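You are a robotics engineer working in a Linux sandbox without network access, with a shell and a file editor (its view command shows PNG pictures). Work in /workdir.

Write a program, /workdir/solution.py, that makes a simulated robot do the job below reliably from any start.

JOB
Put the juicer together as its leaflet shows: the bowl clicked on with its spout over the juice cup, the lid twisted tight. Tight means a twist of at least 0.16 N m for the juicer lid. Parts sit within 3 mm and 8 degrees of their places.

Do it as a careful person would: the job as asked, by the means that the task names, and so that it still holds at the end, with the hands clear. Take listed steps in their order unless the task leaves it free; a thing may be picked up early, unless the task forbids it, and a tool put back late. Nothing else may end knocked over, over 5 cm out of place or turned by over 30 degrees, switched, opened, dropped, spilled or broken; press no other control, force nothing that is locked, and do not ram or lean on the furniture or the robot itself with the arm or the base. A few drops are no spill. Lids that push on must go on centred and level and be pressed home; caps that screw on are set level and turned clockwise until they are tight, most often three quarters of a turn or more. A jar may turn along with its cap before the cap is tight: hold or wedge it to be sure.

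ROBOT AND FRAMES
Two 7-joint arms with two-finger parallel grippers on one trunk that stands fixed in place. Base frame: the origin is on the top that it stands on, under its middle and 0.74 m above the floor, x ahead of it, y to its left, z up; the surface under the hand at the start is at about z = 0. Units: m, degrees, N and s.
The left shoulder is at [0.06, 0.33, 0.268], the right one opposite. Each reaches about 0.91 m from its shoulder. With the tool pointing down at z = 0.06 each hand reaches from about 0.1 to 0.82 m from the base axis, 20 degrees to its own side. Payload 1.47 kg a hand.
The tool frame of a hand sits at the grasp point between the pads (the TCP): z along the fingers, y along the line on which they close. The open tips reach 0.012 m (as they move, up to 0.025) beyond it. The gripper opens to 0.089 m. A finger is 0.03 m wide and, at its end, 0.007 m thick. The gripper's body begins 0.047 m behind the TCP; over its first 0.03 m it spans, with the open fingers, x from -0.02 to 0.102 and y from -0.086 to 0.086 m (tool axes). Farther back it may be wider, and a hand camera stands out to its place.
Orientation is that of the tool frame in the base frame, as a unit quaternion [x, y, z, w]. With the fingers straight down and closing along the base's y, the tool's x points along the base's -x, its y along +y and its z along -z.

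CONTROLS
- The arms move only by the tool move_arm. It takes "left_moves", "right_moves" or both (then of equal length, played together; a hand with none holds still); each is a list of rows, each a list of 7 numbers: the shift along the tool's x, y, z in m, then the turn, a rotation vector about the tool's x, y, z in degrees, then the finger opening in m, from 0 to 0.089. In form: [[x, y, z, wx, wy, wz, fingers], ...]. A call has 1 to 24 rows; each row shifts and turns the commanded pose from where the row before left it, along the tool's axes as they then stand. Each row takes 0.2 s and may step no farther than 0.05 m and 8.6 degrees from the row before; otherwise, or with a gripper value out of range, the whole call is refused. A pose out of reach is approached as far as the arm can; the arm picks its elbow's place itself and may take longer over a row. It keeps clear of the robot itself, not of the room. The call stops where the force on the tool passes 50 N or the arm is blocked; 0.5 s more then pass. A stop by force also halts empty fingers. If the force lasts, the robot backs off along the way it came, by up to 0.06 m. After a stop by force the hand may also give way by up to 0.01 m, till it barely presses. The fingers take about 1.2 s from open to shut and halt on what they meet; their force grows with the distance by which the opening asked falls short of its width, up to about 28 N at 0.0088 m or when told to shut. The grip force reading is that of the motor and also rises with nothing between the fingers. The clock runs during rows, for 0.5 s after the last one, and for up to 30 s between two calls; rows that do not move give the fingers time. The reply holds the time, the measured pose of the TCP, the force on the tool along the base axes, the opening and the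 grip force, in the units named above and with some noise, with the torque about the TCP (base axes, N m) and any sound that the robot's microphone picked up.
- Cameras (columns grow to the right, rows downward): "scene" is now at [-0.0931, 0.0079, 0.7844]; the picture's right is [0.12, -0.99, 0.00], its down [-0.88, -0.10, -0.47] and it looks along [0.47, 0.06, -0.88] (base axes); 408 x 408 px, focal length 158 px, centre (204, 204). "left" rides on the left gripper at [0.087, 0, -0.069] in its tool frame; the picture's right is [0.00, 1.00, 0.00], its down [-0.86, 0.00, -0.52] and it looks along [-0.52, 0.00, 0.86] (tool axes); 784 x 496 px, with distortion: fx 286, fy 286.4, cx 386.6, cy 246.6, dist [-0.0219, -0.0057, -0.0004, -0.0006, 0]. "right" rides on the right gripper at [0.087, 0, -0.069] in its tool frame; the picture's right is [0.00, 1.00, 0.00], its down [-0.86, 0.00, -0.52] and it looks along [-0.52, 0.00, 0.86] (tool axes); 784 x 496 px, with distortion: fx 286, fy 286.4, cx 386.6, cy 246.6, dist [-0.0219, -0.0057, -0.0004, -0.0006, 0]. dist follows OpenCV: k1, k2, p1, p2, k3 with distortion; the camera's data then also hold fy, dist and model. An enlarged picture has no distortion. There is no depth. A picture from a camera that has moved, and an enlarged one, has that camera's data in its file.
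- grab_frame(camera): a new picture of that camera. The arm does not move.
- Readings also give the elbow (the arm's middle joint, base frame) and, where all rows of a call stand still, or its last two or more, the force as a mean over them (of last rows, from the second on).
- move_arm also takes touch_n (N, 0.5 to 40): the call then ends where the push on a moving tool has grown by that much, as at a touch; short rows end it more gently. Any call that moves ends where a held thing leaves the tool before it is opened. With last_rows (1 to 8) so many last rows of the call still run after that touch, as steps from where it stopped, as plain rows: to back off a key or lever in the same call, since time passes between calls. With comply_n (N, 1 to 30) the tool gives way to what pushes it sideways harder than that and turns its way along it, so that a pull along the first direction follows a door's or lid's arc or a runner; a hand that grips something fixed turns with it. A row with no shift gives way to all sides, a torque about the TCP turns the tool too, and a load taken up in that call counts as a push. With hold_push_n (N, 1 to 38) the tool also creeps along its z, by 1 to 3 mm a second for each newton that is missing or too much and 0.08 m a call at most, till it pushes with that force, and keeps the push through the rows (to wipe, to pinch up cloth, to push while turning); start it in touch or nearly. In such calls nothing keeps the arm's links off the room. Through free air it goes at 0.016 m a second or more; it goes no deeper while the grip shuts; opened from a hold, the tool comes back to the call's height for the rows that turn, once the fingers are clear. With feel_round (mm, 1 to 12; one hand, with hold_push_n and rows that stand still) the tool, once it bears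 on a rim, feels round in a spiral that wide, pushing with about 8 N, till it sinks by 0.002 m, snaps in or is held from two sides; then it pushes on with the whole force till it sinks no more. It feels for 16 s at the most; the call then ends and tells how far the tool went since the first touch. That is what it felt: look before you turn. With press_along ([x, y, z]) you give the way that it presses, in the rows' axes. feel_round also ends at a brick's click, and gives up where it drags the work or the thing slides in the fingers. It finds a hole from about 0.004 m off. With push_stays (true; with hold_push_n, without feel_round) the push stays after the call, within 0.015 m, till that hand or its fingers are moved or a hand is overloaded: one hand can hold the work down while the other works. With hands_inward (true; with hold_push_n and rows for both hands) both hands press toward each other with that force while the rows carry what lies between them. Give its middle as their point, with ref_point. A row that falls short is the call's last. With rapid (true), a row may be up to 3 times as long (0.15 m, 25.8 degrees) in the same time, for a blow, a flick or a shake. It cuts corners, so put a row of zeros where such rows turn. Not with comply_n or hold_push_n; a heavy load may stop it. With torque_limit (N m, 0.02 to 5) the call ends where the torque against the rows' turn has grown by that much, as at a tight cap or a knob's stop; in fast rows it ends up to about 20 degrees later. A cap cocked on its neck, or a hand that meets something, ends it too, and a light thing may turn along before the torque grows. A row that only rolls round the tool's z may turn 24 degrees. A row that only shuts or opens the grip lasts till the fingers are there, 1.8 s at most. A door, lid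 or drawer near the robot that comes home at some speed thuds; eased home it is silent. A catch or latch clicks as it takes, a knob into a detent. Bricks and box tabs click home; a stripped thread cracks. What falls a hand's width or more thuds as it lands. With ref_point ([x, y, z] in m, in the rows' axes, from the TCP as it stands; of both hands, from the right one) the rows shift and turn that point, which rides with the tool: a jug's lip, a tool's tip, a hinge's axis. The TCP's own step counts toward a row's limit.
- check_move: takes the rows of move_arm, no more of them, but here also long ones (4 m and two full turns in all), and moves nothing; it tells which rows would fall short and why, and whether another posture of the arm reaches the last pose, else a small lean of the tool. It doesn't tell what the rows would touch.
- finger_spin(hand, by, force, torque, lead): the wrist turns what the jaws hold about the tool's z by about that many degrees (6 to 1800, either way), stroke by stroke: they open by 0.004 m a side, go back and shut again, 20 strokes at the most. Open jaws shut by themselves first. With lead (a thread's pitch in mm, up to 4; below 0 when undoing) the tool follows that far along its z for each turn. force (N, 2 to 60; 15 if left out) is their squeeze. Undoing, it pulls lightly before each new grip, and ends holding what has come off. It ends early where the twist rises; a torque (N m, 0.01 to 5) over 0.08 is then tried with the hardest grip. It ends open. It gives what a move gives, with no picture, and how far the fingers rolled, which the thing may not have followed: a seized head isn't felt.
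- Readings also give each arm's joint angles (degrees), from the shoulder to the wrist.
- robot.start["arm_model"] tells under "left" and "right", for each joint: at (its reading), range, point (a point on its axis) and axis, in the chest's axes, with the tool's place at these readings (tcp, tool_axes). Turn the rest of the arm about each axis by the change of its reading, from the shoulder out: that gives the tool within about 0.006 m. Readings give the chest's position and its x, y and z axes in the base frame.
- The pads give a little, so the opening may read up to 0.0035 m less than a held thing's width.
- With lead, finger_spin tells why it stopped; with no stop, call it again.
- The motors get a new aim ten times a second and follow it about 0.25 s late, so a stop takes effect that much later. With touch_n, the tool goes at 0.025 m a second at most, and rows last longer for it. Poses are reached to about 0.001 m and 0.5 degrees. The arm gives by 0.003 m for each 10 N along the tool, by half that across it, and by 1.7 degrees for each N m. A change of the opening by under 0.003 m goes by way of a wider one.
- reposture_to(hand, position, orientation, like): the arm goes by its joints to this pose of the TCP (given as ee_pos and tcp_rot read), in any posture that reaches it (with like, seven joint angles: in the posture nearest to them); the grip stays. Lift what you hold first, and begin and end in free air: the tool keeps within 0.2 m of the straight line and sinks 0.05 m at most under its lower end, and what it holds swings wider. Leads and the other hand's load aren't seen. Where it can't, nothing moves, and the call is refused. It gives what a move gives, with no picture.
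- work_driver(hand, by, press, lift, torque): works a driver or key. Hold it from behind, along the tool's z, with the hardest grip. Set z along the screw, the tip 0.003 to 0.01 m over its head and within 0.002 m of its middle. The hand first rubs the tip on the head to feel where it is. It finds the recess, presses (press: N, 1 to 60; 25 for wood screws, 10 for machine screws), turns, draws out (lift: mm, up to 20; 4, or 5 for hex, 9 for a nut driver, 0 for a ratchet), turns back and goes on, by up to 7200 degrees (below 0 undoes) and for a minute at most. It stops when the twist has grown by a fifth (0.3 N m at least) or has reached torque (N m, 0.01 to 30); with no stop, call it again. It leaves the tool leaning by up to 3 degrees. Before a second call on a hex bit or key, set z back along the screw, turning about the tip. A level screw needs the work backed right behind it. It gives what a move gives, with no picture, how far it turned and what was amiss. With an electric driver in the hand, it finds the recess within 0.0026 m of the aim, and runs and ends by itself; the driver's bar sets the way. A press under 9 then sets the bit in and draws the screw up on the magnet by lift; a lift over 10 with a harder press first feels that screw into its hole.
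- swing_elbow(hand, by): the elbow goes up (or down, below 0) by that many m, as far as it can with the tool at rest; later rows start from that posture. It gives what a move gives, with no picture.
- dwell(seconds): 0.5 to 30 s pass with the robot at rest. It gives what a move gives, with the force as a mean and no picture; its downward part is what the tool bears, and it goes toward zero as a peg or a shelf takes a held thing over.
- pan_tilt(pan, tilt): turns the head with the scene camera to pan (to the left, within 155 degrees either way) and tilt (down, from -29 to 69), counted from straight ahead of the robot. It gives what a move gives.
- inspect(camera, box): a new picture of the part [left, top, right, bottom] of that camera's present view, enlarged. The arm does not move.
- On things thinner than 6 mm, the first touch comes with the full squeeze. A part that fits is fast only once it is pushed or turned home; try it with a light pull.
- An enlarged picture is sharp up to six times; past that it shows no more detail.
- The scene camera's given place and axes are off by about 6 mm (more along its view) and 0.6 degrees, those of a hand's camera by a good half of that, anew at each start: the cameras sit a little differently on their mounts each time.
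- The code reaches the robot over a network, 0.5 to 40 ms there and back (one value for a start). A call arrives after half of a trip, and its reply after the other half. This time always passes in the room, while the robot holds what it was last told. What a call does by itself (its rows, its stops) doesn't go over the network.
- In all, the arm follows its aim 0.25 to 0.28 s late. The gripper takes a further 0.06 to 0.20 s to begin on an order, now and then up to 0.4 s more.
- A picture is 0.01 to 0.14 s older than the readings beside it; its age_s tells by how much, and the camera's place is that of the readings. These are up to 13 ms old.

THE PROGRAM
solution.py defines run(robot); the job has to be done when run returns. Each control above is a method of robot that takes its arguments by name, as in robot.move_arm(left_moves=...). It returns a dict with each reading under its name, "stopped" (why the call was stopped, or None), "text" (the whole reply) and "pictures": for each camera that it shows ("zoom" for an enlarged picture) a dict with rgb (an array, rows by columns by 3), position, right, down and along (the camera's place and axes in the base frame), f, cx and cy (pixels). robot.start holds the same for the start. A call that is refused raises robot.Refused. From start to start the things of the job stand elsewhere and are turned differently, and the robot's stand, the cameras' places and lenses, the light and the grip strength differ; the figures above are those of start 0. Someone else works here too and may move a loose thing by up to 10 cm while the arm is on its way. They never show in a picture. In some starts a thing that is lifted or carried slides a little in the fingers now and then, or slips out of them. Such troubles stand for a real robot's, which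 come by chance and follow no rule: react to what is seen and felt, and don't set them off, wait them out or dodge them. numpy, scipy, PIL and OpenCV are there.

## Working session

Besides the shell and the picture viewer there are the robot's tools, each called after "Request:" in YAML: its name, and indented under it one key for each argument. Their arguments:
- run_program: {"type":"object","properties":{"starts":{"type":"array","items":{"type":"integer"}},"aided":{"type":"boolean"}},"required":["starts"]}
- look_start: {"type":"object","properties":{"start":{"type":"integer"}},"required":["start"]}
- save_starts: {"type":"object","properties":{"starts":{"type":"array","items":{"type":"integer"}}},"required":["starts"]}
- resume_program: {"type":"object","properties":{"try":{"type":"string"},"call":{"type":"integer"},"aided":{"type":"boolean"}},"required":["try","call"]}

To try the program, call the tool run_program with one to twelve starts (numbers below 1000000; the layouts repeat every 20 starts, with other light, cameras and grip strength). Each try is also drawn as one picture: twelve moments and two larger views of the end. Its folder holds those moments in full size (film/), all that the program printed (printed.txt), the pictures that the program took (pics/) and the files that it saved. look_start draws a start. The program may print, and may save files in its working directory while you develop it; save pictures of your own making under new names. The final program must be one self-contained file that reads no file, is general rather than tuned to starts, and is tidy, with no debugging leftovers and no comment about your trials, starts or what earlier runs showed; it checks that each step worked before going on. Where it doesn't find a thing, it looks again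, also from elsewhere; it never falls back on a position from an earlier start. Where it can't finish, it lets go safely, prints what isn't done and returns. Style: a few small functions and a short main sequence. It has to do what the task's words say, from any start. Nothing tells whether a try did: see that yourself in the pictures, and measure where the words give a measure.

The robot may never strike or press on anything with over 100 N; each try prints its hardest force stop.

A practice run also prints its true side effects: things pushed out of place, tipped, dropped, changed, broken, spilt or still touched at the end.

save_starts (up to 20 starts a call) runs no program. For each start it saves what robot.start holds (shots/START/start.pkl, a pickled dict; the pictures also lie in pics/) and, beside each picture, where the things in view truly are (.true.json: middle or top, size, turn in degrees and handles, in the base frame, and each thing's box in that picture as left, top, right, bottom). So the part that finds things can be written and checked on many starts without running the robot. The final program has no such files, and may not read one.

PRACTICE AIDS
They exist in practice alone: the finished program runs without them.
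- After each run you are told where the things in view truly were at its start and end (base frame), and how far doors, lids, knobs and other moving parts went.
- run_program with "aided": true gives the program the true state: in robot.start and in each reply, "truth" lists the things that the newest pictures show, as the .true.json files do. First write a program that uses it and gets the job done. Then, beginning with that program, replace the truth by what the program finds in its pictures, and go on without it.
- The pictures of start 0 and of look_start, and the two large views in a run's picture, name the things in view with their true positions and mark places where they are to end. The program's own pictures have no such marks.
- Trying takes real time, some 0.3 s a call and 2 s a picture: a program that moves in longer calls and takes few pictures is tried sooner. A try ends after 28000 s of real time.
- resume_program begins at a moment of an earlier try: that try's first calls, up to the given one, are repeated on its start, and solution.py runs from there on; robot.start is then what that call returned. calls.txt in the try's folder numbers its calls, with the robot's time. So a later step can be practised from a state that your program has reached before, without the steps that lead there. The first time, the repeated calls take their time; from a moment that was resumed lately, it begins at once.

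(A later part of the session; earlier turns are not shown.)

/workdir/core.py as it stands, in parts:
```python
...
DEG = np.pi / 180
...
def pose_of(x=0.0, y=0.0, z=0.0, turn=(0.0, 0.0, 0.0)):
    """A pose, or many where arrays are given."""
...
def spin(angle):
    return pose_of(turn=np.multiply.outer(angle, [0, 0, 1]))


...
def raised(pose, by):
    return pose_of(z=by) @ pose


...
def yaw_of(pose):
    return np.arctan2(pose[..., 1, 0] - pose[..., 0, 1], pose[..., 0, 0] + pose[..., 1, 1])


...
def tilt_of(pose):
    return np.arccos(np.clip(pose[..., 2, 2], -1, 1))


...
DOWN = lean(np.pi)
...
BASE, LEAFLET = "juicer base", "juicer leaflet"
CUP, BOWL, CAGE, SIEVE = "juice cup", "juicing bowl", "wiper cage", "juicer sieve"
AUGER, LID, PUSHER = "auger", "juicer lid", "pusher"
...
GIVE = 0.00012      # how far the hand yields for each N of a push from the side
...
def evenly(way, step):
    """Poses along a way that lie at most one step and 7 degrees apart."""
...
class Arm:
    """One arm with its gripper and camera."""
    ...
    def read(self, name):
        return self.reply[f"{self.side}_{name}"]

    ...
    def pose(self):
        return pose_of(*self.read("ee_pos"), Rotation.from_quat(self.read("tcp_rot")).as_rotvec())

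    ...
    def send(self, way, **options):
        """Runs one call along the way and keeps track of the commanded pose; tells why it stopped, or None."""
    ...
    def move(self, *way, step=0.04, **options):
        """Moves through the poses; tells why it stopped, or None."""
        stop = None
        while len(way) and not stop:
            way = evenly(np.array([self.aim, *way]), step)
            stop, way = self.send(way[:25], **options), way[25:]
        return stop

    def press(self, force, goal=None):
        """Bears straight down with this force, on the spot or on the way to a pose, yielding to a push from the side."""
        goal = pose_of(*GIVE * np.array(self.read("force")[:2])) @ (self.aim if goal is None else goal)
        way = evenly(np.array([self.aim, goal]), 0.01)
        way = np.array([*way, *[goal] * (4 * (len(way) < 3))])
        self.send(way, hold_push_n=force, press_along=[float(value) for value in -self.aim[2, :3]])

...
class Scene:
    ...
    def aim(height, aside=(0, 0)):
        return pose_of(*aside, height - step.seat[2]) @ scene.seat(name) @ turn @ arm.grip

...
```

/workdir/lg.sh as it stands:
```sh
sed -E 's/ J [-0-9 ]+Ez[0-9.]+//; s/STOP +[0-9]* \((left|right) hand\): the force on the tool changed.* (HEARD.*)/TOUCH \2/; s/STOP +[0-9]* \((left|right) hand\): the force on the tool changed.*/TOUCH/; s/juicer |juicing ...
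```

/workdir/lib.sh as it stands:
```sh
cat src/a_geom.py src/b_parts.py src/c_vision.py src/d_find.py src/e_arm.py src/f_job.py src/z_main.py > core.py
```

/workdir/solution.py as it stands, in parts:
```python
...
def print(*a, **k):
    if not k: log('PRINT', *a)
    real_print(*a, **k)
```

```bash
cd /workdir && bash lib.sh && sed -n 222,226p runs/028_start7/calls.txt && cat core.py > solution.py && cat >> solution.py <<'E'


def run(robot):
    sounds = []
    arm = Arm(robot, 'left', sounds); arm.opening = 0.0
    def show(tag):
        print(tag, (arm.pose[:3, 3] * 1000).round(1), 'y%.0f t%.1f' % (yaw_of(arm.pose @ DOWN) / DEG, tilt_of(arm.pose @ DOWN) / DEG), arm.read('force'), arm.read('wrist_torque'), sounds[-1:])
    show('start')
    for up in (0.002, 0.003, 0.004, 0.006):
        arm.move(raised(arm.pose, up), step=0.002); show('up %g' % up)
        arm.press(4); show('p4')
        if 'snap' in ' '.join(sounds): break
        arm.press(10); show('p10')
        if 'snap' in ' '.join(sounds): break
    # back and forth
    for push, extra in ((5, {}), (12, {}), (5, {'comply_n': 1.0}), (12, {'comply_n': 1.0})):
        F = []; T = []; pops = 0
        try:
            for k in range(48):
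                d = -12 if (k // 6) % 2 == 0 else 12
                goal = arm.pose @ spin(-d * DEG)
                if not extra: goal = pose_of(*GIVE * np.array(arm.read("force")[:2])) @ goal
                way = evenly(np.array([arm.aim, goal]), 0.01)
                arm.send(way, hold_push_n=push, press_along=[float(v) for v in -arm.aim[2, :3]], **extra)
                F.append(np.hypot(*arm.read('force')[:2])); T.append(arm.read('wrist_torque'))
                if 'pop' in sounds[-1]:
                    pops += 1; show('POP')
                    arm.move(raised(arm.pose, 0.004), step=0.002); arm.press(4); show('re')
            T = np.array(T)
            print(push, extra, 'F rms %.1f max %.1f' % (np.sqrt(np.mean(np.square(F))), max(F)), 'Txy rms %.2f max %.2f' % (np.sqrt((T[:, :2] ** 2).sum(1).mean()), np.hypot(*T[:, :2].T).max()), 'Tz', abs(T[:, 2]).mean().round(3), 'pops', pops); show('end')
        except robot.Refused as e:
            print(push, extra, 'refused', e)
E
```

```text
222 373.9 s move_arm
223 374.9 s move_arm
224 375.8 s move_arm
225 377.4 s move_arm
226 379.0 s move_arm
```

Request:
resume_program:
  try: "runs/028_start7"
  call: 224

```text
start 7: the program ran to its end; ended at 577 s after 204 calls; force stops 0; side effects: jc lid is still touched; picture: runs/029_start7/film.png
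truly, at the start (base frame, m): juicer base middle [0.191, 0.107, 0.066], turned 49.0 degrees; wiper cage middle [0.426, 0.499, 0.042], turned -13.0 degrees; juicer sieve middle [0.32, -0.427, 0.043], turned -67.0 degrees; auger middle [0.541, -0.304, 0.039], turned 115.0 degrees; pusher middle [0.24, 0.447, 0.042], turned -105.0 degrees; juice cup middle [0.267, 0.346, 0.037], turned -104.0 degrees; juicing bowl middle [0.293, -0.25, 0.047], turned -165.0 degrees; juicer lid middle [0.408, 0.351, 0.041], turned -90.0 degrees; juicer leaflet middle [0.496, 0.05, 0.133], turned -90.0 degrees; right juicer tray middle [0.351, -0.33, 0.006], turned -95.0 degrees; left juicer tray middle [0.313, 0.415, 0.006], turned -90.0 degrees
truly, at the end (base frame, m): juicer base middle [0.191, 0.107, 0.066], turned 49.0 degrees; wiper cage middle [0.165, 0.13, 0.142], turned -109.0 degrees; juicer sieve middle [0.165, 0.13, 0.143], turned -92.0 degrees; auger middle [0.164, 0.131, 0.143], turned 74.0 degrees; pusher middle [0.24, 0.447, 0.042], turned -105.0 degrees; juice cup middle [0.24, 0.066, 0.042], turned -123.0 degrees; juicing bowl middle [0.195, 0.133, 0.143], turned 56.0 degrees; juicer lid middle [0.164, 0.131, 0.214], turned -119.0 degrees; juicer leaflet middle [0.496, 0.05, 0.133], turned -90.0 degrees; left juicer tray middle [0.313, 0.415, 0.006], turned -90.0 degrees; right juicer tray middle [0.35, -0.33, 0.006], turned -95.0 degrees
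start [162.6 130.2 239.3] y-143 t0.2 [-3.1, 5.6, 4.7] [-0.25, -0.09, 0.0] []
up 0.002 [162.6 130.3 239.1] y-143 t0.2 [-0.1, -0.4, 0.8] [-0.02, 0.04, 0.03] ['None']
p4 [162.6 130.3 239.1] y-143 t0.3 [-0.3, 0.1, 2.0] [0.07, 0.05, 0.04] ['None']
p10 [162.7 130.2 239.1] y-143 t0.2 [-1.9, 4.1, 8.2] [0.09, 0.06, -0.02] ['None']
up 0.003 [162.6 130.2 239.1] y-143 t0.2 [-0.9, 2.1, 2.8] [-0.03, 0.0, -0.02] ['None']
p4 [162.6 130.3 239.1] y-143 t0.3 [-0.2, 0.6, 3.3] [-0.06, -0.08, -0.05] ['None']
p10 [162.6 130.2 239.1] y-143 t0.3 [2.9, 1.1, 8.8] [0.17, 0.07, -0.04] ['None']
up 0.004 [161.8 130.8 239.1] y-143 t0.3 [2.0, -0.8, 3.0] [0.07, 0.04, -0.01] ['None']
p4 [161.9 130.7 239. ] y-143 t0.3 [-0.2, 1.0, 4.0] [-0.1, -0.08, -0.06] ['None']
p10 [161.9 130.7 239. ] y-143 t0.3 [-2.2, 2.6, 12.0] [-0.13, -0.01, -0.02] ['None']
up 0.006 [162.5 131.1 239.4] y-143 t0.3 [-0.2, -0.2, -1.6] [-0.1, -0.01, -0.05] ['None']
p4 [162.2 131.  239.3] y-143 t0.4 [-1.0, 0.9, 1.8] [-0.03, -0.06, -0.03] ['None']
p10 [162.2 131.  239.3] y-143 t0.4 [-0.8, -0.5, 6.9] [0.22, 0.15, 0.04] ['None']
5 {} F rms 1.9 max 3.2 Txy rms 0.10 max 0.21 Tz 0.039 pops 0
end [162.4 131.7 239. ] y-144 t0.5 [0.4, -2.8, 4.5] [0.05, 0.02, -0.05] ['None']
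12 {} F rms 2.8 max 5.0 Txy rms 0.20 max 0.34 Tz 0.053 pops 0
end [162.4 131.5 238.4] y-144 t0.6 [2.4, -1.9, 11.2] [0.21, 0.07, -0.03] ['None']
5 {'comply_n': 1.0} F rms 1.5 max 3.8 Txy rms 0.23 max 0.41 Tz 0.039 pops 0
end [163.  131.3 238.5] y-144 t1.1 [-0.2, -1.8, 6.0] [0.34, 0.08, -0.06] ['None']
12 {'comply_n': 1.0} F rms 2.6 max 4.5 Txy rms 0.30 max 0.49 Tz 0.057 pops 0
end [162.5 130.2 237.3] y-144 t1.1 [2.5, -1.9, 10.9] [0.39, -0.1, -0.1] ['None']
```

```bash
cd /workdir && cat core.py > solution.py && cat >> solution.py <<'E'


def run(robot):
    sounds = []
    arm = Arm(robot, 'left', sounds); arm.opening = 0.0
    def show(tag):
        print(tag, (arm.pose[:3, 3] * 1000).round(1), 'y%.0f t%.1f' % (yaw_of(arm.pose @ DOWN) / DEG, tilt_of(arm.pose @ DOWN) / DEG), arm.read('force'), arm.read('wrist_torque'), sounds[-1:])
    show('start')
    for up in (0.005, 0.007, 0.009, 0.012):
        arm.move(raised(arm.pose, up), step=0.002); show('up %g' % up)
        arm.press(4); show('p4')
        if 'snap' in ' '.join(sounds): break
        arm.press(4); show('p4')
        if 'snap' in ' '.join(sounds): break
        arm.press(10); show('p10')
        if 'snap' in ' '.join(sounds): break
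        arm.press(2); show('p2')
    # back and forth
    for push, extra in ((5, {}), (12, {}), (8, {}), (5, {})):
        F = []; T = []; pops = 0
        try:
            for k in range(48):
                d = -12 if (k // 6) % 2 == 0 else 12
                goal = arm.pose @ spin(-d * DEG)
                if not extra: goal = pose_of(*GIVE * np.array(arm.read("force")[:2])) @ goal
                way = evenly(np.array([arm.aim, goal]), 0.01)
                arm.send(way, hold_push_n=push, press_along=[float(v) for v in -arm.aim[2, :3]], **extra)
                F.append(np.hypot(*arm.read('force')[:2])); T.append(arm.read('wrist_torque'))
                if 'pop' in sounds[-1]:
                    pops += 1; show('POP')
                    arm.move(raised(arm.pose, 0.009), step=0.002); show('up'); arm.press(4); show('re'); arm.press(10); show('re')
            T = np.array(T)
            print(push, extra, 'F rms %.1f max %.1f' % (np.sqrt(np.mean(np.square(F))), max(F)), 'Txy rms %.2f max %.2f' % (np.sqrt((T[:, :2] ** 2).sum(1).mean()), np.hypot(*T[:, :2].T).max()), 'Tz', abs(T[:, 2]).mean().round(3), 'pops', pops); show('end')
        except robot.Refused as e:
            print(push, extra, 'refused', e)
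E
```

```text
(no output)
```

Request:
resume_program:
  try: "runs/028_start7"
  call: 224

```text
start 7: the program ran to its end; ended at 576 s after 202 calls; force stops 0; side effects: jc lid is still touched; picture: runs/030_start7/film.png
truly, at the start (base frame, m): juicer base middle [0.191, 0.107, 0.066], turned 49.0 degrees; wiper cage middle [0.426, 0.499, 0.042], turned -13.0 degrees; juicer sieve middle [0.32, -0.427, 0.043], turned -67.0 degrees; auger middle [0.541, -0.304, 0.039], turned 115.0 degrees; pusher middle [0.24, 0.447, 0.042], turned -105.0 degrees; juice cup middle [0.267, 0.346, 0.037], turned -104.0 degrees; juicing bowl middle [0.293, -0.25, 0.047], turned -165.0 degrees; juicer lid middle [0.408, 0.351, 0.041], turned -90.0 degrees; juicer leaflet middle [0.496, 0.05, 0.133], turned -90.0 degrees; right juicer tray middle [0.351, -0.33, 0.006], turned -95.0 degrees; left juicer tray middle [0.313, 0.415, 0.006], turned -90.0 degrees
truly, at the end (base frame, m): juicer base middle [0.191, 0.107, 0.066], turned 49.0 degrees; wiper cage middle [0.163, 0.132, 0.142], turned -108.0 degrees; juicer sieve middle [0.164, 0.131, 0.143], turned -91.0 degrees; pusher middle [0.24, 0.447, 0.042], turned -105.0 degrees; juice cup middle [0.239, 0.066, 0.042], turned -123.0 degrees; juicing bowl middle [0.194, 0.134, 0.143], turned 57.0 degrees; juicer lid middle [0.163, 0.132, 0.214], turned -118.0 degrees; juicer leaflet middle [0.496, 0.05, 0.133], turned -90.0 degrees; left juicer tray middle [0.313, 0.415, 0.006], turned -90.0 degrees; right juicer tray middle [0.35, -0.33, 0.006], turned -95.0 degrees
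start [162.6 130.2 239.3] y-143 t0.2 [-3.1, 5.6, 4.7] [-0.25, -0.09, 0.0] []
up 0.005 [162.3 130.7 241.1] y-143 t0.3 [0.6, 0.7, -4.2] [-0.03, 0.06, 0.0] ['None']
p4 [162.5 130.2 239.3] y-143 t0.2 [-1.7, 3.1, 3.4] [0.04, 0.06, -0.01] ['None']
p4 [162.4 130.3 239.3] y-143 t0.2 [-0.4, -2.4, 3.8] [0.11, 0.04, 0.0] ['None']
p10 [162.5 130.3 239.3] y-143 t0.3 [-2.6, 1.1, 9.9] [0.04, -0.02, -0.02] ['None']
p2 [162.5 130.4 239.3] y-143 t0.3 [-0.5, -0.4, 0.4] [-0.02, 0.02, -0.03] ['None']
up 0.007 [161.7 131.4 243.7] y-143 t0.1 [-0.1, 0.2, -5.3] [-0.01, 0.02, 0.0] ['None']
p4 [162.6 130.6 239.4] y-143 t0.2 [-2.7, 4.0, 6.4] [-0.18, 0.01, 0.01] ['snap']
POP [162.4 131.1 238.2] y-179 t0.3 [-0.3, 0.9, 3.3] [0.09, 0.02, 0.03] ['pop']
up [161.2 131.7 243.8] y-179 t0.4 [-0.2, -0.2, -4.2] [-0.02, 0.06, 0.01] ['None']
re [162.4 131.  238.1] y-179 t0.5 [-0.6, -0.8, 3.7] [0.21, 0.13, 0.01] ['None']
re [162.4 131.  238.1] y-179 t0.4 [0.8, 2.7, 10.7] [0.24, 0.1, 0.01] ['None']
5 {} F rms 1.9 max 3.5 Txy rms 0.13 max 0.35 Tz 0.04 pops 1
end [162.  131.1 239.1] y-144 t0.4 [-0.1, -0.1, 5.0] [0.05, 0.0, -0.03] ['None']
12 {} F rms 2.9 max 4.9 Txy rms 0.19 max 0.36 Tz 0.055 pops 0
end [162.6 131.2 238.4] y-144 t0.6 [-1.1, -2.2, 11.3] [0.22, -0.07, -0.08] ['None']
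8 {} F rms 2.0 max 3.4 Txy rms 0.16 max 0.33 Tz 0.049 pops 0
end [162.  129.6 238.1] y-144 t0.4 [-0.6, -1.4, 8.4] [0.06, 0.08, -0.08] ['None']
5 {} F rms 1.9 max 3.4 Txy rms 0.09 max 0.21 Tz 0.036 pops 0
end [162.  131.1 238.2] y-144 t0.3 [-1.1, 1.0, 4.3] [0.03, 0.0, -0.05] ['None']
```

```bash
cd /workdir && cat core.py > solution.py && cat >> solution.py <<'E'


def run(robot):
    sounds = []
    arm = Arm(robot, 'left', sounds); arm.opening = 0.0
    f = open('log.txt', 'w')
    def show(tag):
        tr = {t['name']: t for t in arm.reply.get('truth') or []}
        b = [(n[-4:], tr[n]['centre'], tr[n].get('yaw')) for n in (BASE, BOWL, LID) if n in tr]
        print(tag, (arm.pose[:3, 3] * 1000).round(1), 'y%.0f t%.1f' % (yaw_of(arm.pose @ DOWN) / DEG, tilt_of(arm.pose @ DOWN) / DEG), arm.read('force'), arm.read('wrist_torque'), sounds[-1:], b, file=f, flush=True)
    show('start')
    arm.press(4); show('p4')
    for push in (12, 8, 5, 5):
        F = []; T = []; pops = 0
        for k in range(48):
            d = -12 if (k // 6) % 2 == 0 else 12
            arm.press(push, arm.pose @ spin(-d * DEG)); show('s%d' % push)
            F.append(np.hypot(*arm.read('force')[:2])); T.append(arm.read('wrist_torque'))
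            if 'pop' in sounds[-1]:
                pops += 1
                for _ in range(3):
                    arm.move(raised(arm.pose, 0.009), step=0.002); show('up'); arm.press(4); show('re'); arm.press(8); show('re')
                    if 'snap' in ' '.join(sounds[-2:]): break
        T = np.array(T)
        print(push, 'F rms %.1f max %.1f' % (np.sqrt(np.mean(np.square(F))), max(F)), 'Txy rms %.2f max %.2f' % (np.sqrt((T[:, :2] ** 2).sum(1).mean()), np.hypot(*T[:, :2].T).max()), 'Tz', abs(T[:, 2]).mean().round(3), 'pops', pops)
E
```

```text
(no output)
```

Request:
resume_program:
  try: "runs/028_start7"
  call: 221
  aided: true

```text
start 7: the program ran to its end; ended at 624 s after 235 calls; force stops 0; side effects: jc lid is still touched; picture: runs/031_start7/film.png
truly, at the start (base frame, m): juicer base middle [0.191, 0.107, 0.066], turned 49.0 degrees; wiper cage middle [0.426, 0.499, 0.042], turned -13.0 degrees; juicer sieve middle [0.32, -0.427, 0.043], turned -67.0 degrees; auger middle [0.541, -0.304, 0.039], turned 115.0 degrees; pusher middle [0.24, 0.447, 0.042], turned -105.0 degrees; juice cup middle [0.267, 0.346, 0.037], turned -104.0 degrees; juicing bowl middle [0.293, -0.25, 0.047], turned -165.0 degrees; juicer lid middle [0.408, 0.351, 0.041], turned -90.0 degrees; juicer leaflet middle [0.496, 0.05, 0.133], turned -90.0 degrees; right juicer tray middle [0.351, -0.33, 0.006], turned -95.0 degrees; left juicer tray middle [0.313, 0.415, 0.006], turned -90.0 degrees
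truly, at the end (base frame, m): juicer base middle [0.191, 0.107, 0.066], turned 49.0 degrees; wiper cage middle [0.164, 0.131, 0.142], turned -114.0 degrees; juicer sieve middle [0.164, 0.13, 0.143], turned -98.0 degrees; auger middle [0.164, 0.131, 0.143], turned 68.0 degrees; pusher middle [0.24, 0.447, 0.042], turned -105.0 degrees; juice cup middle [0.239, 0.066, 0.042], turned -123.0 degrees; juicing bowl middle [0.194, 0.13, 0.143], turned 50.0 degrees; juicer lid middle [0.163, 0.131, 0.215], turned -94.0 degrees; juicer leaflet middle [0.496, 0.05, 0.133], turned -90.0 degrees; left juicer tray middle [0.313, 0.415, 0.006], turned -90.0 degrees; right juicer tray middle [0.35, -0.33, 0.006], turned -95.0 degrees
12 F rms 2.9 max 5.9 Txy rms 0.26 max 0.44 Tz 0.054 pops 0
8 F rms 2.6 max 4.6 Txy rms 0.21 max 0.45 Tz 0.049 pops 0
5 F rms 2.5 max 4.8 Txy rms 0.19 max 0.45 Tz 0.039 pops 4
5 F rms 2.4 max 4.7 Txy rms 0.17 max 0.47 Tz 0.036 pops 3
```

```bash
cd /workdir && d=$(ls -d runs/*_start7 | tail -1); cut -c1-210 $d/log.txt | sed "s/'None'//; s/  */ /g" | head -40; grep -n -E "pop|snap" $d/log.txt | cut -c1-200
```

```text
start [161.2 130.6 242.3] y-119 t0.7 [0.0, 0.9, -1.7] [-0.02, -0.03, -0.02] [] [('base', [0.191, 0.107, 0.066], 49.0), ('bowl', [0.194, 0.131, 0.143], 51.0), (' lid', [0.162, 0.131, 0.217], -94.0)]
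p4 [162.6 130.3 239.9] y-119 t0.4 [3.7, -0.7, 3.0] [0.18, 0.15, 0.0] [] [('base', [0.191, 0.107, 0.066], 49.0), ('bowl', [0.194, 0.131, 0.143], 51.0), (' lid', [0.163, 0.131, 0.214], -94.0)]
s12 [162.6 130.2 239.6] y-131 t0.4 [1.8, 1.3, 10.3] [0.31, 0.14, 0.06] [] [('base', [0.191, 0.107, 0.066], 49.0), ('bowl', [0.194, 0.131, 0.143], 51.0), (' lid', [0.163, 0.131, 0.214], -107.0)]
s12 [162.4 130.5 239.3] y-143 t0.4 [1.3, 2.6, 11.3] [0.17, 0.06, 0.06] [] [('base', [0.191, 0.107, 0.066], 49.0), ('bowl', [0.194, 0.131, 0.143], 51.0), (' lid', [0.163, 0.131, 0.214], -118.0)]
s12 [162.4 130.8 239. ] y-155 t0.4 [-2.5, 2.5, 10.7] [0.32, 0.23, 0.03] [] [('base', [0.191, 0.107, 0.066], 49.0), ('bowl', [0.194, 0.131, 0.143], 51.0), (' lid', [0.163, 0.131, 0.214], -130.0)]
s12 [162.4 131. 238.6] y-167 t0.5 [1.4, 1.5, 9.5] [0.29, 0.24, 0.05] [] [('base', [0.191, 0.107, 0.066], 49.0), ('bowl', [0.194, 0.131, 0.143], 51.0), (' lid', [0.163, 0.131, 0.213], -142.0)]
s12 [162.3 131.2 238.3] y-179 t0.6 [-1.8, 3.4, 12.1] [0.02, -0.01, 0.07] [] [('base', [0.191, 0.107, 0.066], 49.0), ('bowl', [0.194, 0.131, 0.143], 51.0), (' lid', [0.163, 0.131, 0.213], -154.0)]
s12 [162.2 131.5 238.3] y168 t0.6 [-0.9, 1.5, 8.2] [0.09, 0.03, 0.02] [] [('base', [0.191, 0.107, 0.066], 49.0), ('bowl', [0.194, 0.131, 0.143], 51.0), (' lid', [0.163, 0.131, 0.213], -166.0)]
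s12 [162.1 131.4 238.5] y180 t0.7 [2.2, -1.2, 9.6] [0.1, 0.07, -0.07] [] [('base', [0.191, 0.107, 0.066], 49.0), ('bowl', [0.194, 0.131, 0.143], 51.0), (' lid', [0.163, 0.131, 0.213], -155.0)]
s12 [162.2 131.1 238.7] y-168 t0.7 [-0.2, -1.1, 10.5] [0.27, 0.14, -0.09] [] [('base', [0.191, 0.107, 0.066], 49.0), ('bowl', [0.194, 0.131, 0.143], 51.0), (' lid', [0.163, 0.131, 0.213], -143.0)]
s12 [162.2 130.6 238.7] y-156 t0.6 [-0.9, -2.3, 9.9] [0.3, 0.18, -0.05] [] [('base', [0.191, 0.107, 0.066], 49.0), ('bowl', [0.194, 0.131, 0.143], 51.0), (' lid', [0.163, 0.131, 0.214], -130.0)]
s12 [162.3 130.4 238.9] y-144 t0.6 [2.3, -0.5, 12.2] [0.24, -0.11, -0.06] [] [('base', [0.191, 0.107, 0.066], 49.0), ('bowl', [0.194, 0.131, 0.143], 51.0), (' lid', [0.163, 0.131, 0.214], -119.0)]
s12 [162.5 130.3 239.1] y-132 t0.7 [-1.5, -2.5, 11.6] [0.35, 0.25, -0.09] [] [('base', [0.191, 0.107, 0.066], 49.0), ('bowl', [0.194, 0.131, 0.143], 51.0), (' lid', [0.163, 0.131, 0.214], -107.0)]
s12 [162.6 130.3 239.4] y-120 t0.7 [1.8, 3.7, 13.9] [0.18, 0.05, -0.11] [] [('base', [0.191, 0.107, 0.066], 49.0), ('bowl', [0.194, 0.131, 0.143], 51.0), (' lid', [0.163, 0.131, 0.214], -95.0)]
s12 [162.5 130.5 239.1] y-131 t0.7 [-0.9, -0.2, 12.0] [0.23, 0.17, 0.02] [] [('base', [0.191, 0.107, 0.066], 49.0), ('bowl', [0.194, 0.131, 0.143], 51.0), (' lid', [0.163, 0.131, 0.214], -106.0)]
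s12 [162.4 130.6 238.8] y-143 t0.7 [-0.6, -0.8, 10.7] [-0.08, 0.08, 0.0] [] [('base', [0.191, 0.107, 0.066], 49.0), ('bowl', [0.194, 0.131, 0.143], 51.0), (' lid', [0.163, 0.131, 0.214], -118.0)]
s12 [162.3 130.8 238.5] y-155 t0.7 [-3.3, 4.4, 11.4] [-0.19, 0.06, 0.03] [] [('base', [0.191, 0.107, 0.066], 49.0), ('bowl', [0.194, 0.13, 0.143], 51.0), (' lid', [0.163, 0.131, 0.214], -130.0)]
s12 [162.2 131. 238.3] y-167 t0.7 [1.1, -0.3, 9.6] [0.11, 0.25, 0.01] [] [('base', [0.191, 0.107, 0.066], 49.0), ('bowl', [0.194, 0.131, 0.143], 51.0), (' lid', [0.163, 0.131, 0.213], -142.0)]
s12 [162.2 131.2 238. ] y-179 t0.6 [-3.1, 4.9, 13.8] [-0.13, 0.0, 0.02] [] [('base', [0.191, 0.107, 0.066], 49.0), ('bowl', [0.194, 0.13, 0.143], 51.0), (' lid', [0.163, 0.131, 0.213], -154.0)]
s12 [162.2 131.5 237.8] y169 t0.7 [2.2, -1.1, 8.4] [0.13, 0.15, 0.02] [] [('base', [0.191, 0.107, 0.066], 49.0), ('bowl', [0.194, 0.131, 0.143], 51.0), (' lid', [0.163, 0.131, 0.213], -166.0)]
s12 [162.1 131.2 238. ] y-180 t0.7 [1.8, 2.1, 13.0] [-0.2, 0.03, -0.05] [] [('base', [0.191, 0.107, 0.066], 49.0), ('bowl', [0.194, 0.13, 0.143], 51.0), (' lid', [0.163, 0.131, 0.213], -155.0)]
s12 [162.1 131. 238.2] y-168 t0.8 [-1.9, -1.1, 12.8] [0.27, 0.21, -0.08] [] [('base', [0.191, 0.107, 0.066], 49.0), ('bowl', [0.194, 0.131, 0.143], 51.0), (' lid', [0.163, 0.131, 0.213], -143.0)]
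s12 [162.2 130.8 238.4] y-156 t0.8 [2.2, -1.6, 11.9] [0.38, -0.02, -0.07] [] [('base', [0.191, 0.107, 0.066], 49.0), ('bowl', [0.194, 0.131, 0.143], 51.0), (' lid', [0.163, 0.131, 0.214], -131.0)]
s12 [162.4 130.7 238.8] y-144 t0.6 [-1.8, -1.4, 12.9] [0.19, -0.08, -0.07] [] [('base', [0.191, 0.107, 0.066], 49.0), ('bowl', [0.194, 0.131, 0.143], 51.0), (' lid', [0.163, 0.131, 0.214], -118.0)]
s12 [162.5 130.6 239. ] y-132 t0.7 [3.2, -0.9, 11.6] [0.44, 0.02, -0.07] [] [('base', [0.191, 0.107, 0.066], 49.0), ('bowl', [0.194, 0.131, 0.143], 51.0), (' lid', [0.163, 0.131, 0.214], -107.0)]
s12 [162.8 130.5 239.3] y-120 t0.7 [-0.8, -5.5, 11.4] [0.15, -0.07, -0.08] [] [('base', [0.191, 0.107, 0.066], 49.0), ('bowl', [0.194, 0.131, 0.143], 51.0), (' lid', [0.163, 0.131, 0.214], -94.0)]
s12 [162.6 130.6 239. ] y-131 t0.7 [3.1, -1.0, 8.7] [0.13, 0.29, 0.02] [] [('base', [0.191, 0.107, 0.066], 49.0), ('bowl', [0.194, 0.131, 0.143], 51.0), (' lid', [0.163, 0.131, 0.214], -106.0)]
s12 [162.5 130.7 238.7] y-143 t0.6 [-0.9, 2.0, 11.8] [0.06, 0.2, 0.06] [] [('base', [0.191, 0.107, 0.066], 49.0), ('bowl', [0.194, 0.131, 0.143], 51.0), (' lid', [0.163, 0.131, 0.214], -118.0)]
s12 [162.4 130.9 238.5] y-155 t0.5 [-2.5, 0.8, 11.5] [-0.11, 0.1, -0.02] [] [('base', [0.191, 0.107, 0.066], 49.0), ('bowl', [0.194, 0.131, 0.143], 51.0), (' lid', [0.163, 0.131, 0.214], -130.0)]
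s12 [162.4 130.9 238. ] y-167 t0.5 [-2.1, 3.9, 12.2] [0.06, 0.04, 0.03] [] [('base', [0.191, 0.107, 0.066], 49.0), ('bowl', [0.194, 0.131, 0.143], 51.0), (' lid', [0.163, 0.131, 0.213], -142.0)]
s12 [162.3 131.1 237.7] y-179 t0.6 [-0.9, 0.0, 10.6] [0.03, 0.15, 0.01] [] [('base', [0.191, 0.107, 0.066], 49.0), ('bowl', [0.194, 0.131, 0.143], 51.0), (' lid', [0.163, 0.131, 0.213], -154.0)]
s12 [162.3 131.3 237.5] y169 t0.6 [2.1, 3.1, 10.1] [0.0, 0.11, 0.04] [] [('base', [0.191, 0.107, 0.066], 49.0), ('bowl', [0.194, 0.131, 0.143], 51.0), (' lid', [0.163, 0.131, 0.213], -166.0)]
s12 [162.2 131.1 237.7] y-180 t0.6 [-1.9, 1.4, 11.1] [0.07, 0.18, -0.07] [] [('base', [0.191, 0.107, 0.066], 49.0), ('bowl', [0.194, 0.131, 0.143], 51.0), (' lid', [0.163, 0.131, 0.213], -155.0)]
s12 [162.2 130.9 237.9] y-168 t0.8 [-1.1, -0.8, 11.0] [0.06, 0.19, -0.03] [] [('base', [0.191, 0.107, 0.066], 49.0), ('bowl', [0.194, 0.131, 0.143], 51.0), (' lid', [0.163, 0.131, 0.213], -142.0)]
s12 [162.2 130.8 238.2] y-156 t0.9 [2.4, -5.4, 11.2] [0.34, -0.05, -0.06] [] [('base', [0.191, 0.107, 0.066], 49.0), ('bowl', [0.194, 0.131, 0.143], 51.0), (' lid', [0.163, 0.131, 0.214], -130.0)]
s12 [162.4 130.5 238.4] y-144 t0.6 [-1.6, -0.3, 13.5] [0.33, -0.05, -0.05] [] [('base', [0.191, 0.107, 0.066], 49.0), ('bowl', [0.194, 0.131, 0.143], 51.0), (' lid', [0.163, 0.131, 0.214], -119.0)]
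s12 [162.4 130.3 238.6] y-132 t0.8 [3.0, -0.4, 12.5] [0.2, -0.16, 0.0] [] [('base', [0.191, 0.107, 0.066], 49.0), ('bowl', [0.194, 0.131, 0.143], 51.0), (' lid', [0.163, 0.131, 0.214], -107.0)]
s12 [162.5 130.2 238.9] y-120 t0.7 [3.1, 0.2, 12.6] [0.34, 0.09, -0.04] [] [('base', [0.191, 0.107, 0.066], 49.0), ('bowl', [0.194, 0.131, 0.143], 51.0), (' lid', [0.163, 0.131, 0.214], -94.0)]
s12 [162.8 130.4 238.8] y-131 t0.6 [-0.1, -0.1, 12.7] [0.01, 0.13, 0.16] [] [('base', [0.191, 0.107, 0.066], 49.0), ('bowl', [0.194, 0.131, 0.143], 51.0), (' lid', [0.164, 0.131, 0.214], -106.0)]
s12 [162.4 130.5 238.6] y-143 t0.6 [-2.5, 0.6, 12.7] [-0.13, -0.02, 0.03] [] [('base', [0.191, 0.107, 0.066], 49.0), ('bowl', [0.194, 0.131, 0.143], 51.0), (' lid', [0.163, 0.131, 0.214], -118.0)]
113:s5 [162.4 130.6 237.5] y-155 t0.5 [0.2, 0.9, 2.6] [0.02, 0.06, 0.04] ['pop'] [('base', [0.191, 0.107, 0.066], 49.0), ('bowl', [0.194, 0.13, 0.143], 50.0), (' lid', [0.164, 0.131, 0.214], -130.0)]
121:re [162.2 130.5 237.5] y-155 t0.4 [-2.0, 0.1, 3.2] [-0.03, -0.17, -0.04] ['snap'] [('base', [0.191, 0.107, 0.066], 49.0), ('bowl', [0.194, 0.13, 0.143], 50.0), (' lid', [0.163, 0.131, 0.214], -130
134:s5 [162.4 130.5 237.3] y-155 t0.5 [-0.8, -1.8, 3.8] [0.11, 0.06, 0.06] ['pop'] [('base', [0.191, 0.107, 0.066], 49.0), ('bowl', [0.194, 0.13, 0.143], 50.0), (' lid', [0.164, 0.131, 0.214], -130.0)
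139:re [162.1 130.7 237.3] y-155 t0.4 [-0.1, -1.4, 2.1] [0.17, 0.23, 0.03] ['snap'] [('base', [0.191, 0.107, 0.066], 49.0), ('bowl', [0.194, 0.13, 0.143], 50.0), (' lid', [0.163, 0.131, 0.214], -130.0
141:s5 [162.1 130.7 236.8] y-167 t0.3 [-0.2, 1.7, 3.0] [-0.18, -0.02, 0.0] ['pop'] [('base', [0.191, 0.107, 0.066], 49.0), ('bowl', [0.194, 0.13, 0.143], 49.0), (' lid', [0.163, 0.131, 0.214], -142.0)
157:s5 [162.5 130.1 237.6] y-131 t0.4 [-1.1, -0.9, 4.7] [0.08, -0.16, -0.04] ['snap'] [('base', [0.191, 0.107, 0.066], 49.0), ('bowl', [0.194, 0.131, 0.143], 52.0), (' lid', [0.164, 0.131, 0.214], -10
161:s5 [162.1 130.7 236.9] y-155 t0.5 [0.0, -2.8, 3.0] [0.02, 0.04, 0.01] ['pop'] [('base', [0.191, 0.107, 0.066], 49.0), ('bowl', [0.194, 0.131, 0.143], 52.0), (' lid', [0.163, 0.131, 0.214], -130.0)
163:re [162.  130.6 237.1] y-155 t0.5 [-0.5, 1.7, 5.4] [0.12, 0.09, 0.04] ['snap'] [('base', [0.191, 0.107, 0.066], 49.0), ('bowl', [0.194, 0.131, 0.143], 52.0), (' lid', [0.163, 0.131, 0.214], -130.0
176:s5 [162.3 130.2 236.8] y-155 t0.4 [-0.4, 1.9, 4.1] [-0.02, -0.04, 0.03] ['pop'] [('base', [0.191, 0.107, 0.066], 49.0), ('bowl', [0.194, 0.13, 0.143], 51.0), (' lid', [0.164, 0.131, 0.214], -130.0
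180:up [162.  130.9 237.1] y-155 t0.4 [1.1, -4.2, -11.2] [-0.09, -0.07, -0.02] ['snap'] [('base', [0.191, 0.107, 0.066], 49.0), ('bowl', [0.194, 0.131, 0.143], 51.0), (' lid', [0.163, 0.131, 0.214], -
181:re [162.5 129.7 236.7] y-155 t0.5 [-0.4, -2.0, 3.3] [0.08, 0.08, 0.02] ['pop'] [('base', [0.191, 0.107, 0.066], 49.0), ('bowl', [0.194, 0.129, 0.143], 51.0), (' lid', [0.164, 0.13, 0.214], -130.0)
193:s5 [162.7 130.1 237.3] y-132 t0.5 [-1.5, 2.3, 5.6] [0.18, -0.06, -0.03] ['snap'] [('base', [0.191, 0.107, 0.066], 49.0), ('bowl', [0.194, 0.131, 0.143], 51.0), (' lid', [0.164, 0.131, 0.214], -106
197:s5 [162.3 130.3 236.6] y-155 t0.5 [0.3, 1.3, 4.2] [0.1, 0.02, -0.01] ['pop'] [('base', [0.191, 0.107, 0.066], 49.0), ('bowl', [0.194, 0.13, 0.143], 51.0), (' lid', [0.163, 0.131, 0.214], -130.0)]
199:re [162.5 130.6 237.1] y-155 t0.4 [-4.5, -1.7, 5.2] [0.22, 0.28, 0.06] ['snap'] [('base', [0.191, 0.107, 0.066], 49.0), ('bowl', [0.194, 0.131, 0.143], 51.0), (' lid', [0.163, 0.131, 0.214], -130.
212:s5 [162.4 130.6 234.3] y-155 t0.5 [-1.2, 1.2, 5.6] [-0.14, -0.11, 0.06] ['pop'] [('base', [0.191, 0.107, 0.066], 49.0), ('bowl', [0.194, 0.13, 0.143], 50.0), (' lid', [0.163, 0.131, 0.214], -130.0
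214:re [162.2 130.7 234.6] y-155 t0.5 [3.8, 2.1, 3.0] [0.12, 0.04, -0.02] ['snap'] [('base', [0.191, 0.107, 0.066], 49.0), ('bowl', [0.194, 0.13, 0.143], 50.0), (' lid', [0.163, 0.131, 0.214], -130.0)
```

```bash
cd /workdir && W=200 bash lg.sh runs/028_start17 | grep -E "FIND leaflet" | head -3; W=200 bash lg.sh runs/028_start17 | awk '/PLAN pusher/{f=1} f' | grep -vE "FIND|EXAM" | head -90; grep -h "leaflet" -A12 shots/17/pics/*scene.true.json | head -40
```

```text
  FIND leaflet None 0.62 (563.0 91.5 0.0 y1 t0.0) d 19
PLAN pusher left 0 (596.5 440.9 -0.5 y-147 t0.0) lean 10
246 391s l pick>travel (457.1 307.3 203.2 y-123 t6.7) F [0.4, -0.5, 0.3] Tz 0.01 w72.6  
247 395s l pick>travel (585.0 452.8 421.4 y-47 t10.1) F [-0.5, 0.2, 0.6] Tz -0.04 w72.6  
248 397s l pick>travel (586.9 452.8 150.4 y-47 t10.2) F [0.5, -0.1, -0.2] Tz 0.0 w72.6  
  SIGHT pusher (598.2 442.3 -0.5 y-147 t0.0) d(0.2 -0.7 -0.5) Tt0 [0.92, 0.92, 0.91, 0.91]
250 398s l pick (587.4 453.5 151.0 y-47 t10.1) F [-0.6, 0.1, -0.3] Tz 0.05 w72.6  
251 400s l pick (591.7 449.3 117.1 y-47 t10.1) F [-0.3, 0.0, 0.3] Tz -0.02 w72.6  
252 402s l pick (594.1 444.9 88.1 y-47 t10.3) F [-0.9, -0.6, 0.8] Tz 0.01 w72.6 STOP  5 (left hand): the force on the tool passed its limit at 50 N (the readings are from after the  
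PRINT the fingers met something at the pusher; trying again
253 404s l let_go (585.2 453.0 146.8 y-47 t10.2) F [0.0, -0.1, 0.5] Tz 0.02 w72.6  
254 406s l survey>overview>park>travel (585.5 453.8 419.2 y-47 t10.1) F [-0.1, 0.2, -0.9] Tz -0.05 w72.6  
255 411s l survey>overview>park>travel (438.3 459.4 420.4 y-173 t6.9) F [0.0, 0.4, 0.8] Tz -0.02 w72.6  
256 412s l survey>overview>park>travel (431.0 460.2 420.8 y-180 t7.9) F [-0.4, 0.8, 1.3] Tz 0.02 w72.6  
PLAN pusher left 0 (598.2 442.3 -0.5 y-147 t0.0) lean 10
263 417s l pick>travel (585.2 457.1 421.0 y124 t9.9) F [-0.3, -0.2, 0.2] Tz 0.0 w72.6 STOP  14 (left hand): the force on the tool passed its limit at 50 N (the readings are from after the 
PRINT the left hand did not get through; trying again
264 418s l let_go (580.3 465.0 480.6 y124 t9.8) F [0.3, -0.2, 0.8] Tz 0.04 w72.6  
265 420s l survey>overview>park>travel (428.5 460.5 421.1 y180 t7.7) F [0.2, -0.3, -0.4] Tz 0.0 w72.6  
266 422s l survey>overview>park>travel>lift_elbow (428.9 460.6 420.9 y180 t7.6) F [0.5, -0.1, 0.2] Tz -0.05 w72.6  
PLAN pusher left 0 (598.2 442.3 -0.5 y-147 t0.0) lean 10
273 427s l pick>travel (584.2 426.8 421.0 y-120 t11.3) F [-29.5, -2.1, -2.9] Tz -1.41 w70.7  
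274 428s l pick>travel (587.4 428.3 418.3 y-120 t14.6) F [-1.2, 1.4, 6.9] Tz -0.03 w72.9 STOP  3 (left hand): the force on the tool passed its limit at 50 N (the readings are from after the  
PRINT the left hand did not get through; trying again
275 429s l let_go (576.3 419.0 469.5 y-119 t12.7) F [0.5, 0.4, 0.4] Tz -0.03 w72.8  
276 432s l survey>overview>park>travel (431.2 460.0 420.0 y179 t7.9) F [-0.1, 0.0, -0.1] Tz 0.01 w72.8  
PLAN pusher left 0 (598.2 442.3 -0.5 y-147 t0.0) lean 10
283 438s l pick>travel (581.9 445.5 422.1 y64 t9.9) F [-28.0, 15.9, -1.4] Tz 0.04 w68.4  
284 439s l pick>travel (586.6 439.0 412.6 y63 t12.4) F [-12.9, 3.4, 8.1] Tz -0.03 w73.0 STOP  3 (left hand): the force on the tool passed its limit at 53 N (the readings are from after the  
PRINT the left hand did not get through; trying again
285 440s l let_go (575.0 433.0 471.1 y64 t11.5) F [0.2, -1.1, -0.2] Tz -0.01 w73.0  
286 444s l survey>overview>park>travel (428.7 459.1 421.8 y-180 t7.0) F [-0.6, 0.3, -1.3] Tz 0.0 w73.0  
PLAN pusher left 1 (598.2 442.3 -0.5 y-147 t0.0) lean 50
293 448s l pick>travel (534.4 428.1 153.2 y-168 t49.8) F [-0.2, 0.0, -0.4] Tz -0.03 w73.0  
294 449s l pick>travel (535.4 428.0 121.7 y-168 t49.9) F [0.5, -0.1, 0.1] Tz 0.0 w73.0  
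  SIGHT pusher (597.7 441.8 -0.5 y-147 t0.0) d(-0.3 -1.2 -0.5) Tt0 [0.9, 0.89, 0.9, 0.9]
296 450s l pick (534.1 427.8 119.9 y-168 t49.9) F [0.8, 0.5, 0.0] Tz 0.03 w73.0  
297 452s l pick (560.3 434.5 97.9 y-167 t49.9) F [-1.3, 0.3, 0.0] Tz -0.01 w73.0  
298 454s l pick (585.6 439.0 75.3 y-167 t49.9) F [-0.5, -0.2, -0.3] Tz -0.03 w73.0  
299 456s l pick>fingers (585.7 439.1 75.3 y-168 t49.9) F [-1.0, 0.2, 0.2] Tz -0.01 w48.5  
300 457s l  (584.5 439.2 95.2 y-168 t49.9) F [0.6, 1.0, -0.3] Tz 0.02 w48.5  
PRINT the pusher needs another grip; trying again
301 458s l rest_load>put_down>travel (584.7 439.3 101.7 y-168 t49.9) F [-0.2, -0.7, -0.5] Tz -0.03 w48.5  
302 462s l rest_load>put_down>travel (203.4 200.1 102.5 y70 t50.2) F [-0.3, -0.1, -0.6] Tz 0.0 w48.5  
  LOAD pusher (197.9 184.8 26.1 y90 t2.7) d(-0.7 -0.5 -0.9) Tt0 [0.43, 0.65, 0.47] slid 4.3
304 464s l rest_load>put_down (205.1 199.8 94.2 y70 t47.5) F [-0.7, -0.2, -0.8] Tz -0.02 w48.5  
305 466s l rest_load>put_down (205.9 200.8 76.3 y70 t47.5) F [0.6, -0.2, 0.6] Tz 0.01 w48.5 TOUCH
306 467s l let_go>fingers (205.8 200.8 76.3 y70 t47.5) F [-0.1, -0.3, 0.2] Tz 0.0 w53.5  
307 468s l let_go>fingers (205.8 200.8 76.2 y70 t47.5) F [-0.4, 0.1, -0.4] Tz 0.02 w63.3  
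308 469s l let_go (221.8 241.8 117.1 y70 t47.5) F [-0.2, 0.2, 0.1] Tz -0.01 w63.3  
309 470s l survey>overview>park>travel (221.9 242.2 155.5 y70 t47.4) F [-0.3, 1.5, 0.6] Tz -0.03 w63.3  
310 474s l survey>overview>park>travel (430.6 462.1 419.9 y-180 t8.1) F [0.5, -0.5, 0.3] Tz 0.02 w63.3  
PLAN pusher left 0 (201.5 189.0 -0.8 y90 t0.2) lean 10
315 479s l pick>travel (211.5 202.4 151.8 y-140 t9.7) F [0.7, -0.3, -0.1] Tz -0.01 w72.2  
316 479s l pick>travel>lift_elbow (211.5 202.4 151.8 y-140 t9.8) F [0.3, -0.7, -0.2] Tz 0.02 w72.2  
  SIGHT pusher (202.1 190.3 -0.1 y90 t0.0) d(-0.9 -0.7 -0.1) Tt0 [0.91, 0.91, 0.91, 0.91]
318 481s l pick (214.4 199.8 151.6 y-140 t10.5) F [-0.5, -0.2, 0.1] Tz -0.01 w72.2  
319 482s l pick (210.5 194.3 117.0 y-140 t10.1) F [0.0, -0.1, -0.3] Tz -0.01 w72.2  
320 484s l pick (205.4 190.2 82.1 y-140 t10.1) F [0.6, -0.8, 0.3] Tz -0.01 w72.2  
321 486s l pick>fingers (205.5 190.2 82.9 y-140 t10.2) F [-0.9, 0.7, 0.3] Tz 0.0 w48.7  
322 487s l  (206.0 189.3 102.5 y-140 t10.1) F [0.2, 0.7, -1.0] Tz -0.01 w48.7  
323 488s l lower>size_up>travel (206.9 188.1 108.2 y-140 t10.2) F [0.1, 0.6, 0.8] Tz 0.03 w48.7  
324 493s l lower>size_up>travel (285.9 118.0 360.2 y121 t9.9) F [-0.1, -0.5, -0.5] Tz -0.02 w48.7  HEARD pop
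325 494s l lower>size_up>travel>lift_elbow (285.8 117.8 360.0 y121 t9.9) F [0.0, 0.1, -0.9] Tz 0.0 w48.7  
  JUICER True d(-0.0 0.1 0.0) dy-1.6 Tt0 [0.22, 0.89, 0.89]
327 498s l lower>travel (216.2 36.3 358.8 y121 t9.9) F [-0.5, 0.1, -0.2] Tz -0.03 w48.4  
  LOAD pusher (215.8 37.0 271.9 y-9 t0.5) d(-0.5 0.2 -0.1) Tt0 [0.56, 0.82, 0.83] slid 4.8
329 500s l lower (215.1 39.0 341.8 y121 t10.7) F [0.5, 0.1, -1.0] Tz 0.03 w48.4  
  LOAD pusher (213.7 40.1 255.0 y-9 t0.2) d(-0.2 0.0 0.0) Tt1 [0.79, 0.84, 0.83] slid 0.4
331 501s l lower (215.1 39.0 338.3 y122 t10.8) F [-0.6, -0.4, -1.0] Tz -0.01 w48.4  
332 503s l lower (214.9 39.2 326.9 y121 t10.5) F [0.8, -0.2, -0.1] Tz -0.04 w48.4  
333 507s l lower (214.6 39.2 274.4 y122 t10.2) F [1.7, -0.4, -1.2] Tz 0.02 w48.4  
334 509s l press (214.7 39.2 274.3 y122 t10.2) F [0.0, 1.1, 2.3] Tz 0.02 w48.4  
335 510s l click>press (214.7 39.2 274.2 y122 t10.2) F [-0.2, 1.7, 7.8] Tz -0.03 w48.4  
336 512s l click>press (214.7 39.2 274.2 y122 t10.2) F [-1.3, 1.2, 10.7] Tz 0.01 w48.4  
337 513s l click>press (214.6 39.3 274.2 y121 t9.9) F [0.3, -1.8, 9.5] Tz 0.03 w48.4  
338 515s l click>press (214.6 39.3 274.2 y121 t10.2) F [0.7, -1.3, 10.1] Tz 0.0 w48.4  
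339 516s l click>press (214.5 39.2 274.2 y121 t10.2) F [1.3, 1.7, 9.5] Tz -0.02 w48.4  
340 518s l click>press (214.8 38.7 274.2 y121 t10.3) F [0.9, 2.1, 9.1] Tz 0.01 w48.4  
341 519s l click>press (215.1 38.8 274.4 y121 t10.3) F [-0.4, 1.8, 8.1] Tz -0.04 w48.4  
342 521s l click>press (216.1 39.3 274.2 y122 t10.1) F [0.6, -1.4, 9.3] Tz -0.01 w48.4  
343 522s l click>press (215.5 40.4 274.3 y121 t10.1) F [2.2, -3.6, 10.4] Tz 0.06 w48.4  
344 524s l click>press (214.1 40.3 274.3 y122 t10.2) F [3.9, -0.1, 9.8] Tz 0.01 w48.4  
345 525s l click>press (212.9 39.3 274.7 y121 t10.3) F [4.0, 1.3, 7.5] Tz -0.02 w48.4  
346 527s l click>press (214.5 36.8 274.8 y121 t10.8) F [1.0, 6.1, 7.9] Tz -0.01 w48.4  
347 528s l click>press (215.3 38.1 274.5 y121 t10.3) F [-3.9, 4.2, 10.4] Tz 0.0 w48.4  HEARD snap
348 530s l let_go>fingers (215.1 38.2 274.5 y121 t10.3) F [0.2, 0.6, 0.2] Tz -0.01 w54.3  
349 531s l let_go>fingers (215.1 38.2 274.4 y121 t10.3) F [-0.5, -0.7, 0.0] Tz 0.0 w63.9  
350 532s l let_go (222.3 29.3 330.2 y121 t9.8) F [0.7, -0.8, -0.7] Tz 0.0 w63.9  
  JUICER True d(-0.9 -0.1 0.0) dy-1.6 Tt0 [0.62, 0.61, 0.62]
  ON pusher ('(-0.2 0.1 -0.1 y-0 t0.2)', 'd(-0.5 0.7 -1.1) Tt0', True) [0.62, 0.61, 0.62, 0.93, 0.92, 0.93]
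{"time_s": 0.0, "things": [{"name": "juicer base", "centre": [0.245, 0.06, 0.066], "size": [0.126, 0.199, 0.131], "yaw": 123.0, "tilt": 0, "foot_top_z": [0.0, 0.131], "box": [185, 205, 213, 238]}, {"name": "wiper cage", "centre": [0.44, 0.539, 0.042], "size": [0.096, 0.096, 0.076], "yaw": -90.0, "tilt": 0, "foot_top_z": [0.004, 0.08], "box": [110, 176, 133, 196]}, {"name": "juicer sieve", "centre": [0.483, -0.312, 0.043], "size": [0.087, 0.087, 0.078], "yaw": -99.0, "tilt": 0, "foot_top_z": [0.004, 0.082], "box": [255, 175, 272, 193]}, {"name": "auger", "centre": [0.243, -0.433, 0.039], "size": [0.054, 0.054, 0.078], "yaw": -168.0, "tilt": 0, "foot_top_z": [0.0, 0.078], "box": [284, 216, 298, 229]}, {"name": "pusher", "centre": [0.598, 0.443, 0.038], "size": [0.049, 0.049, 0.076], "yaw": 99.0, "tilt": 0, "foot_top_z": [0.0, 0.076], "box": [138, 161, 149, 174]}, {"name": "juice cup", "centre": [0.285, 0.41, 0.037], "size": [0.054, 0.054, 0.066], "yaw": -14.0, "tilt": 0, "foot_top_z": [0.004, 0.07], "box": [129, 203, 143, 217]}, {"name": "juicing bowl", "centre": [0.262, -0.228, 0.047], "size": [0.142, 0.152, 0.085], "yaw": -12.0, "tilt": 0, "foot_top_z": [0.004, 0.089], "box": [236, 204, 265, 231]}, {"name": "juicer lid", "centre": [0.436, 0.409, 0.041], "size": [0.112, 0.112, 0.074], "yaw": -90.0, "tilt": 0, "foot_top_z": [0.004, 0.078], "box": [135, 181, 154, 199]}, {"name": "juicer leaflet", "centre": [0.546, 0.1, 0.133], "size": [0.42, 0.193, 0.265], "yaw": -90.0, "tilt": 0, "foot_top_z": [0.0, 0.265], "box": [157, 138, 233, 192]}, {"name": "right juicer tray", "centre": [0.358, -0.265, 0.006], "size": [0.27, 0.33, 0.011], "yaw": -90.0, "tilt": 0, "foot_top_z": [0.0, 0.011], "box": [231, 182, 284, 234]}, {"name": "left juicer tray", "centre": [0.341, 0.473, 0.006], "size":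 [0.27, 0.33, 0.011], "yaw": -90.0, "tilt": 0, "foot_top_z": [0.0, 0.011], "box": [99, 181, 158, 231]}]}
```

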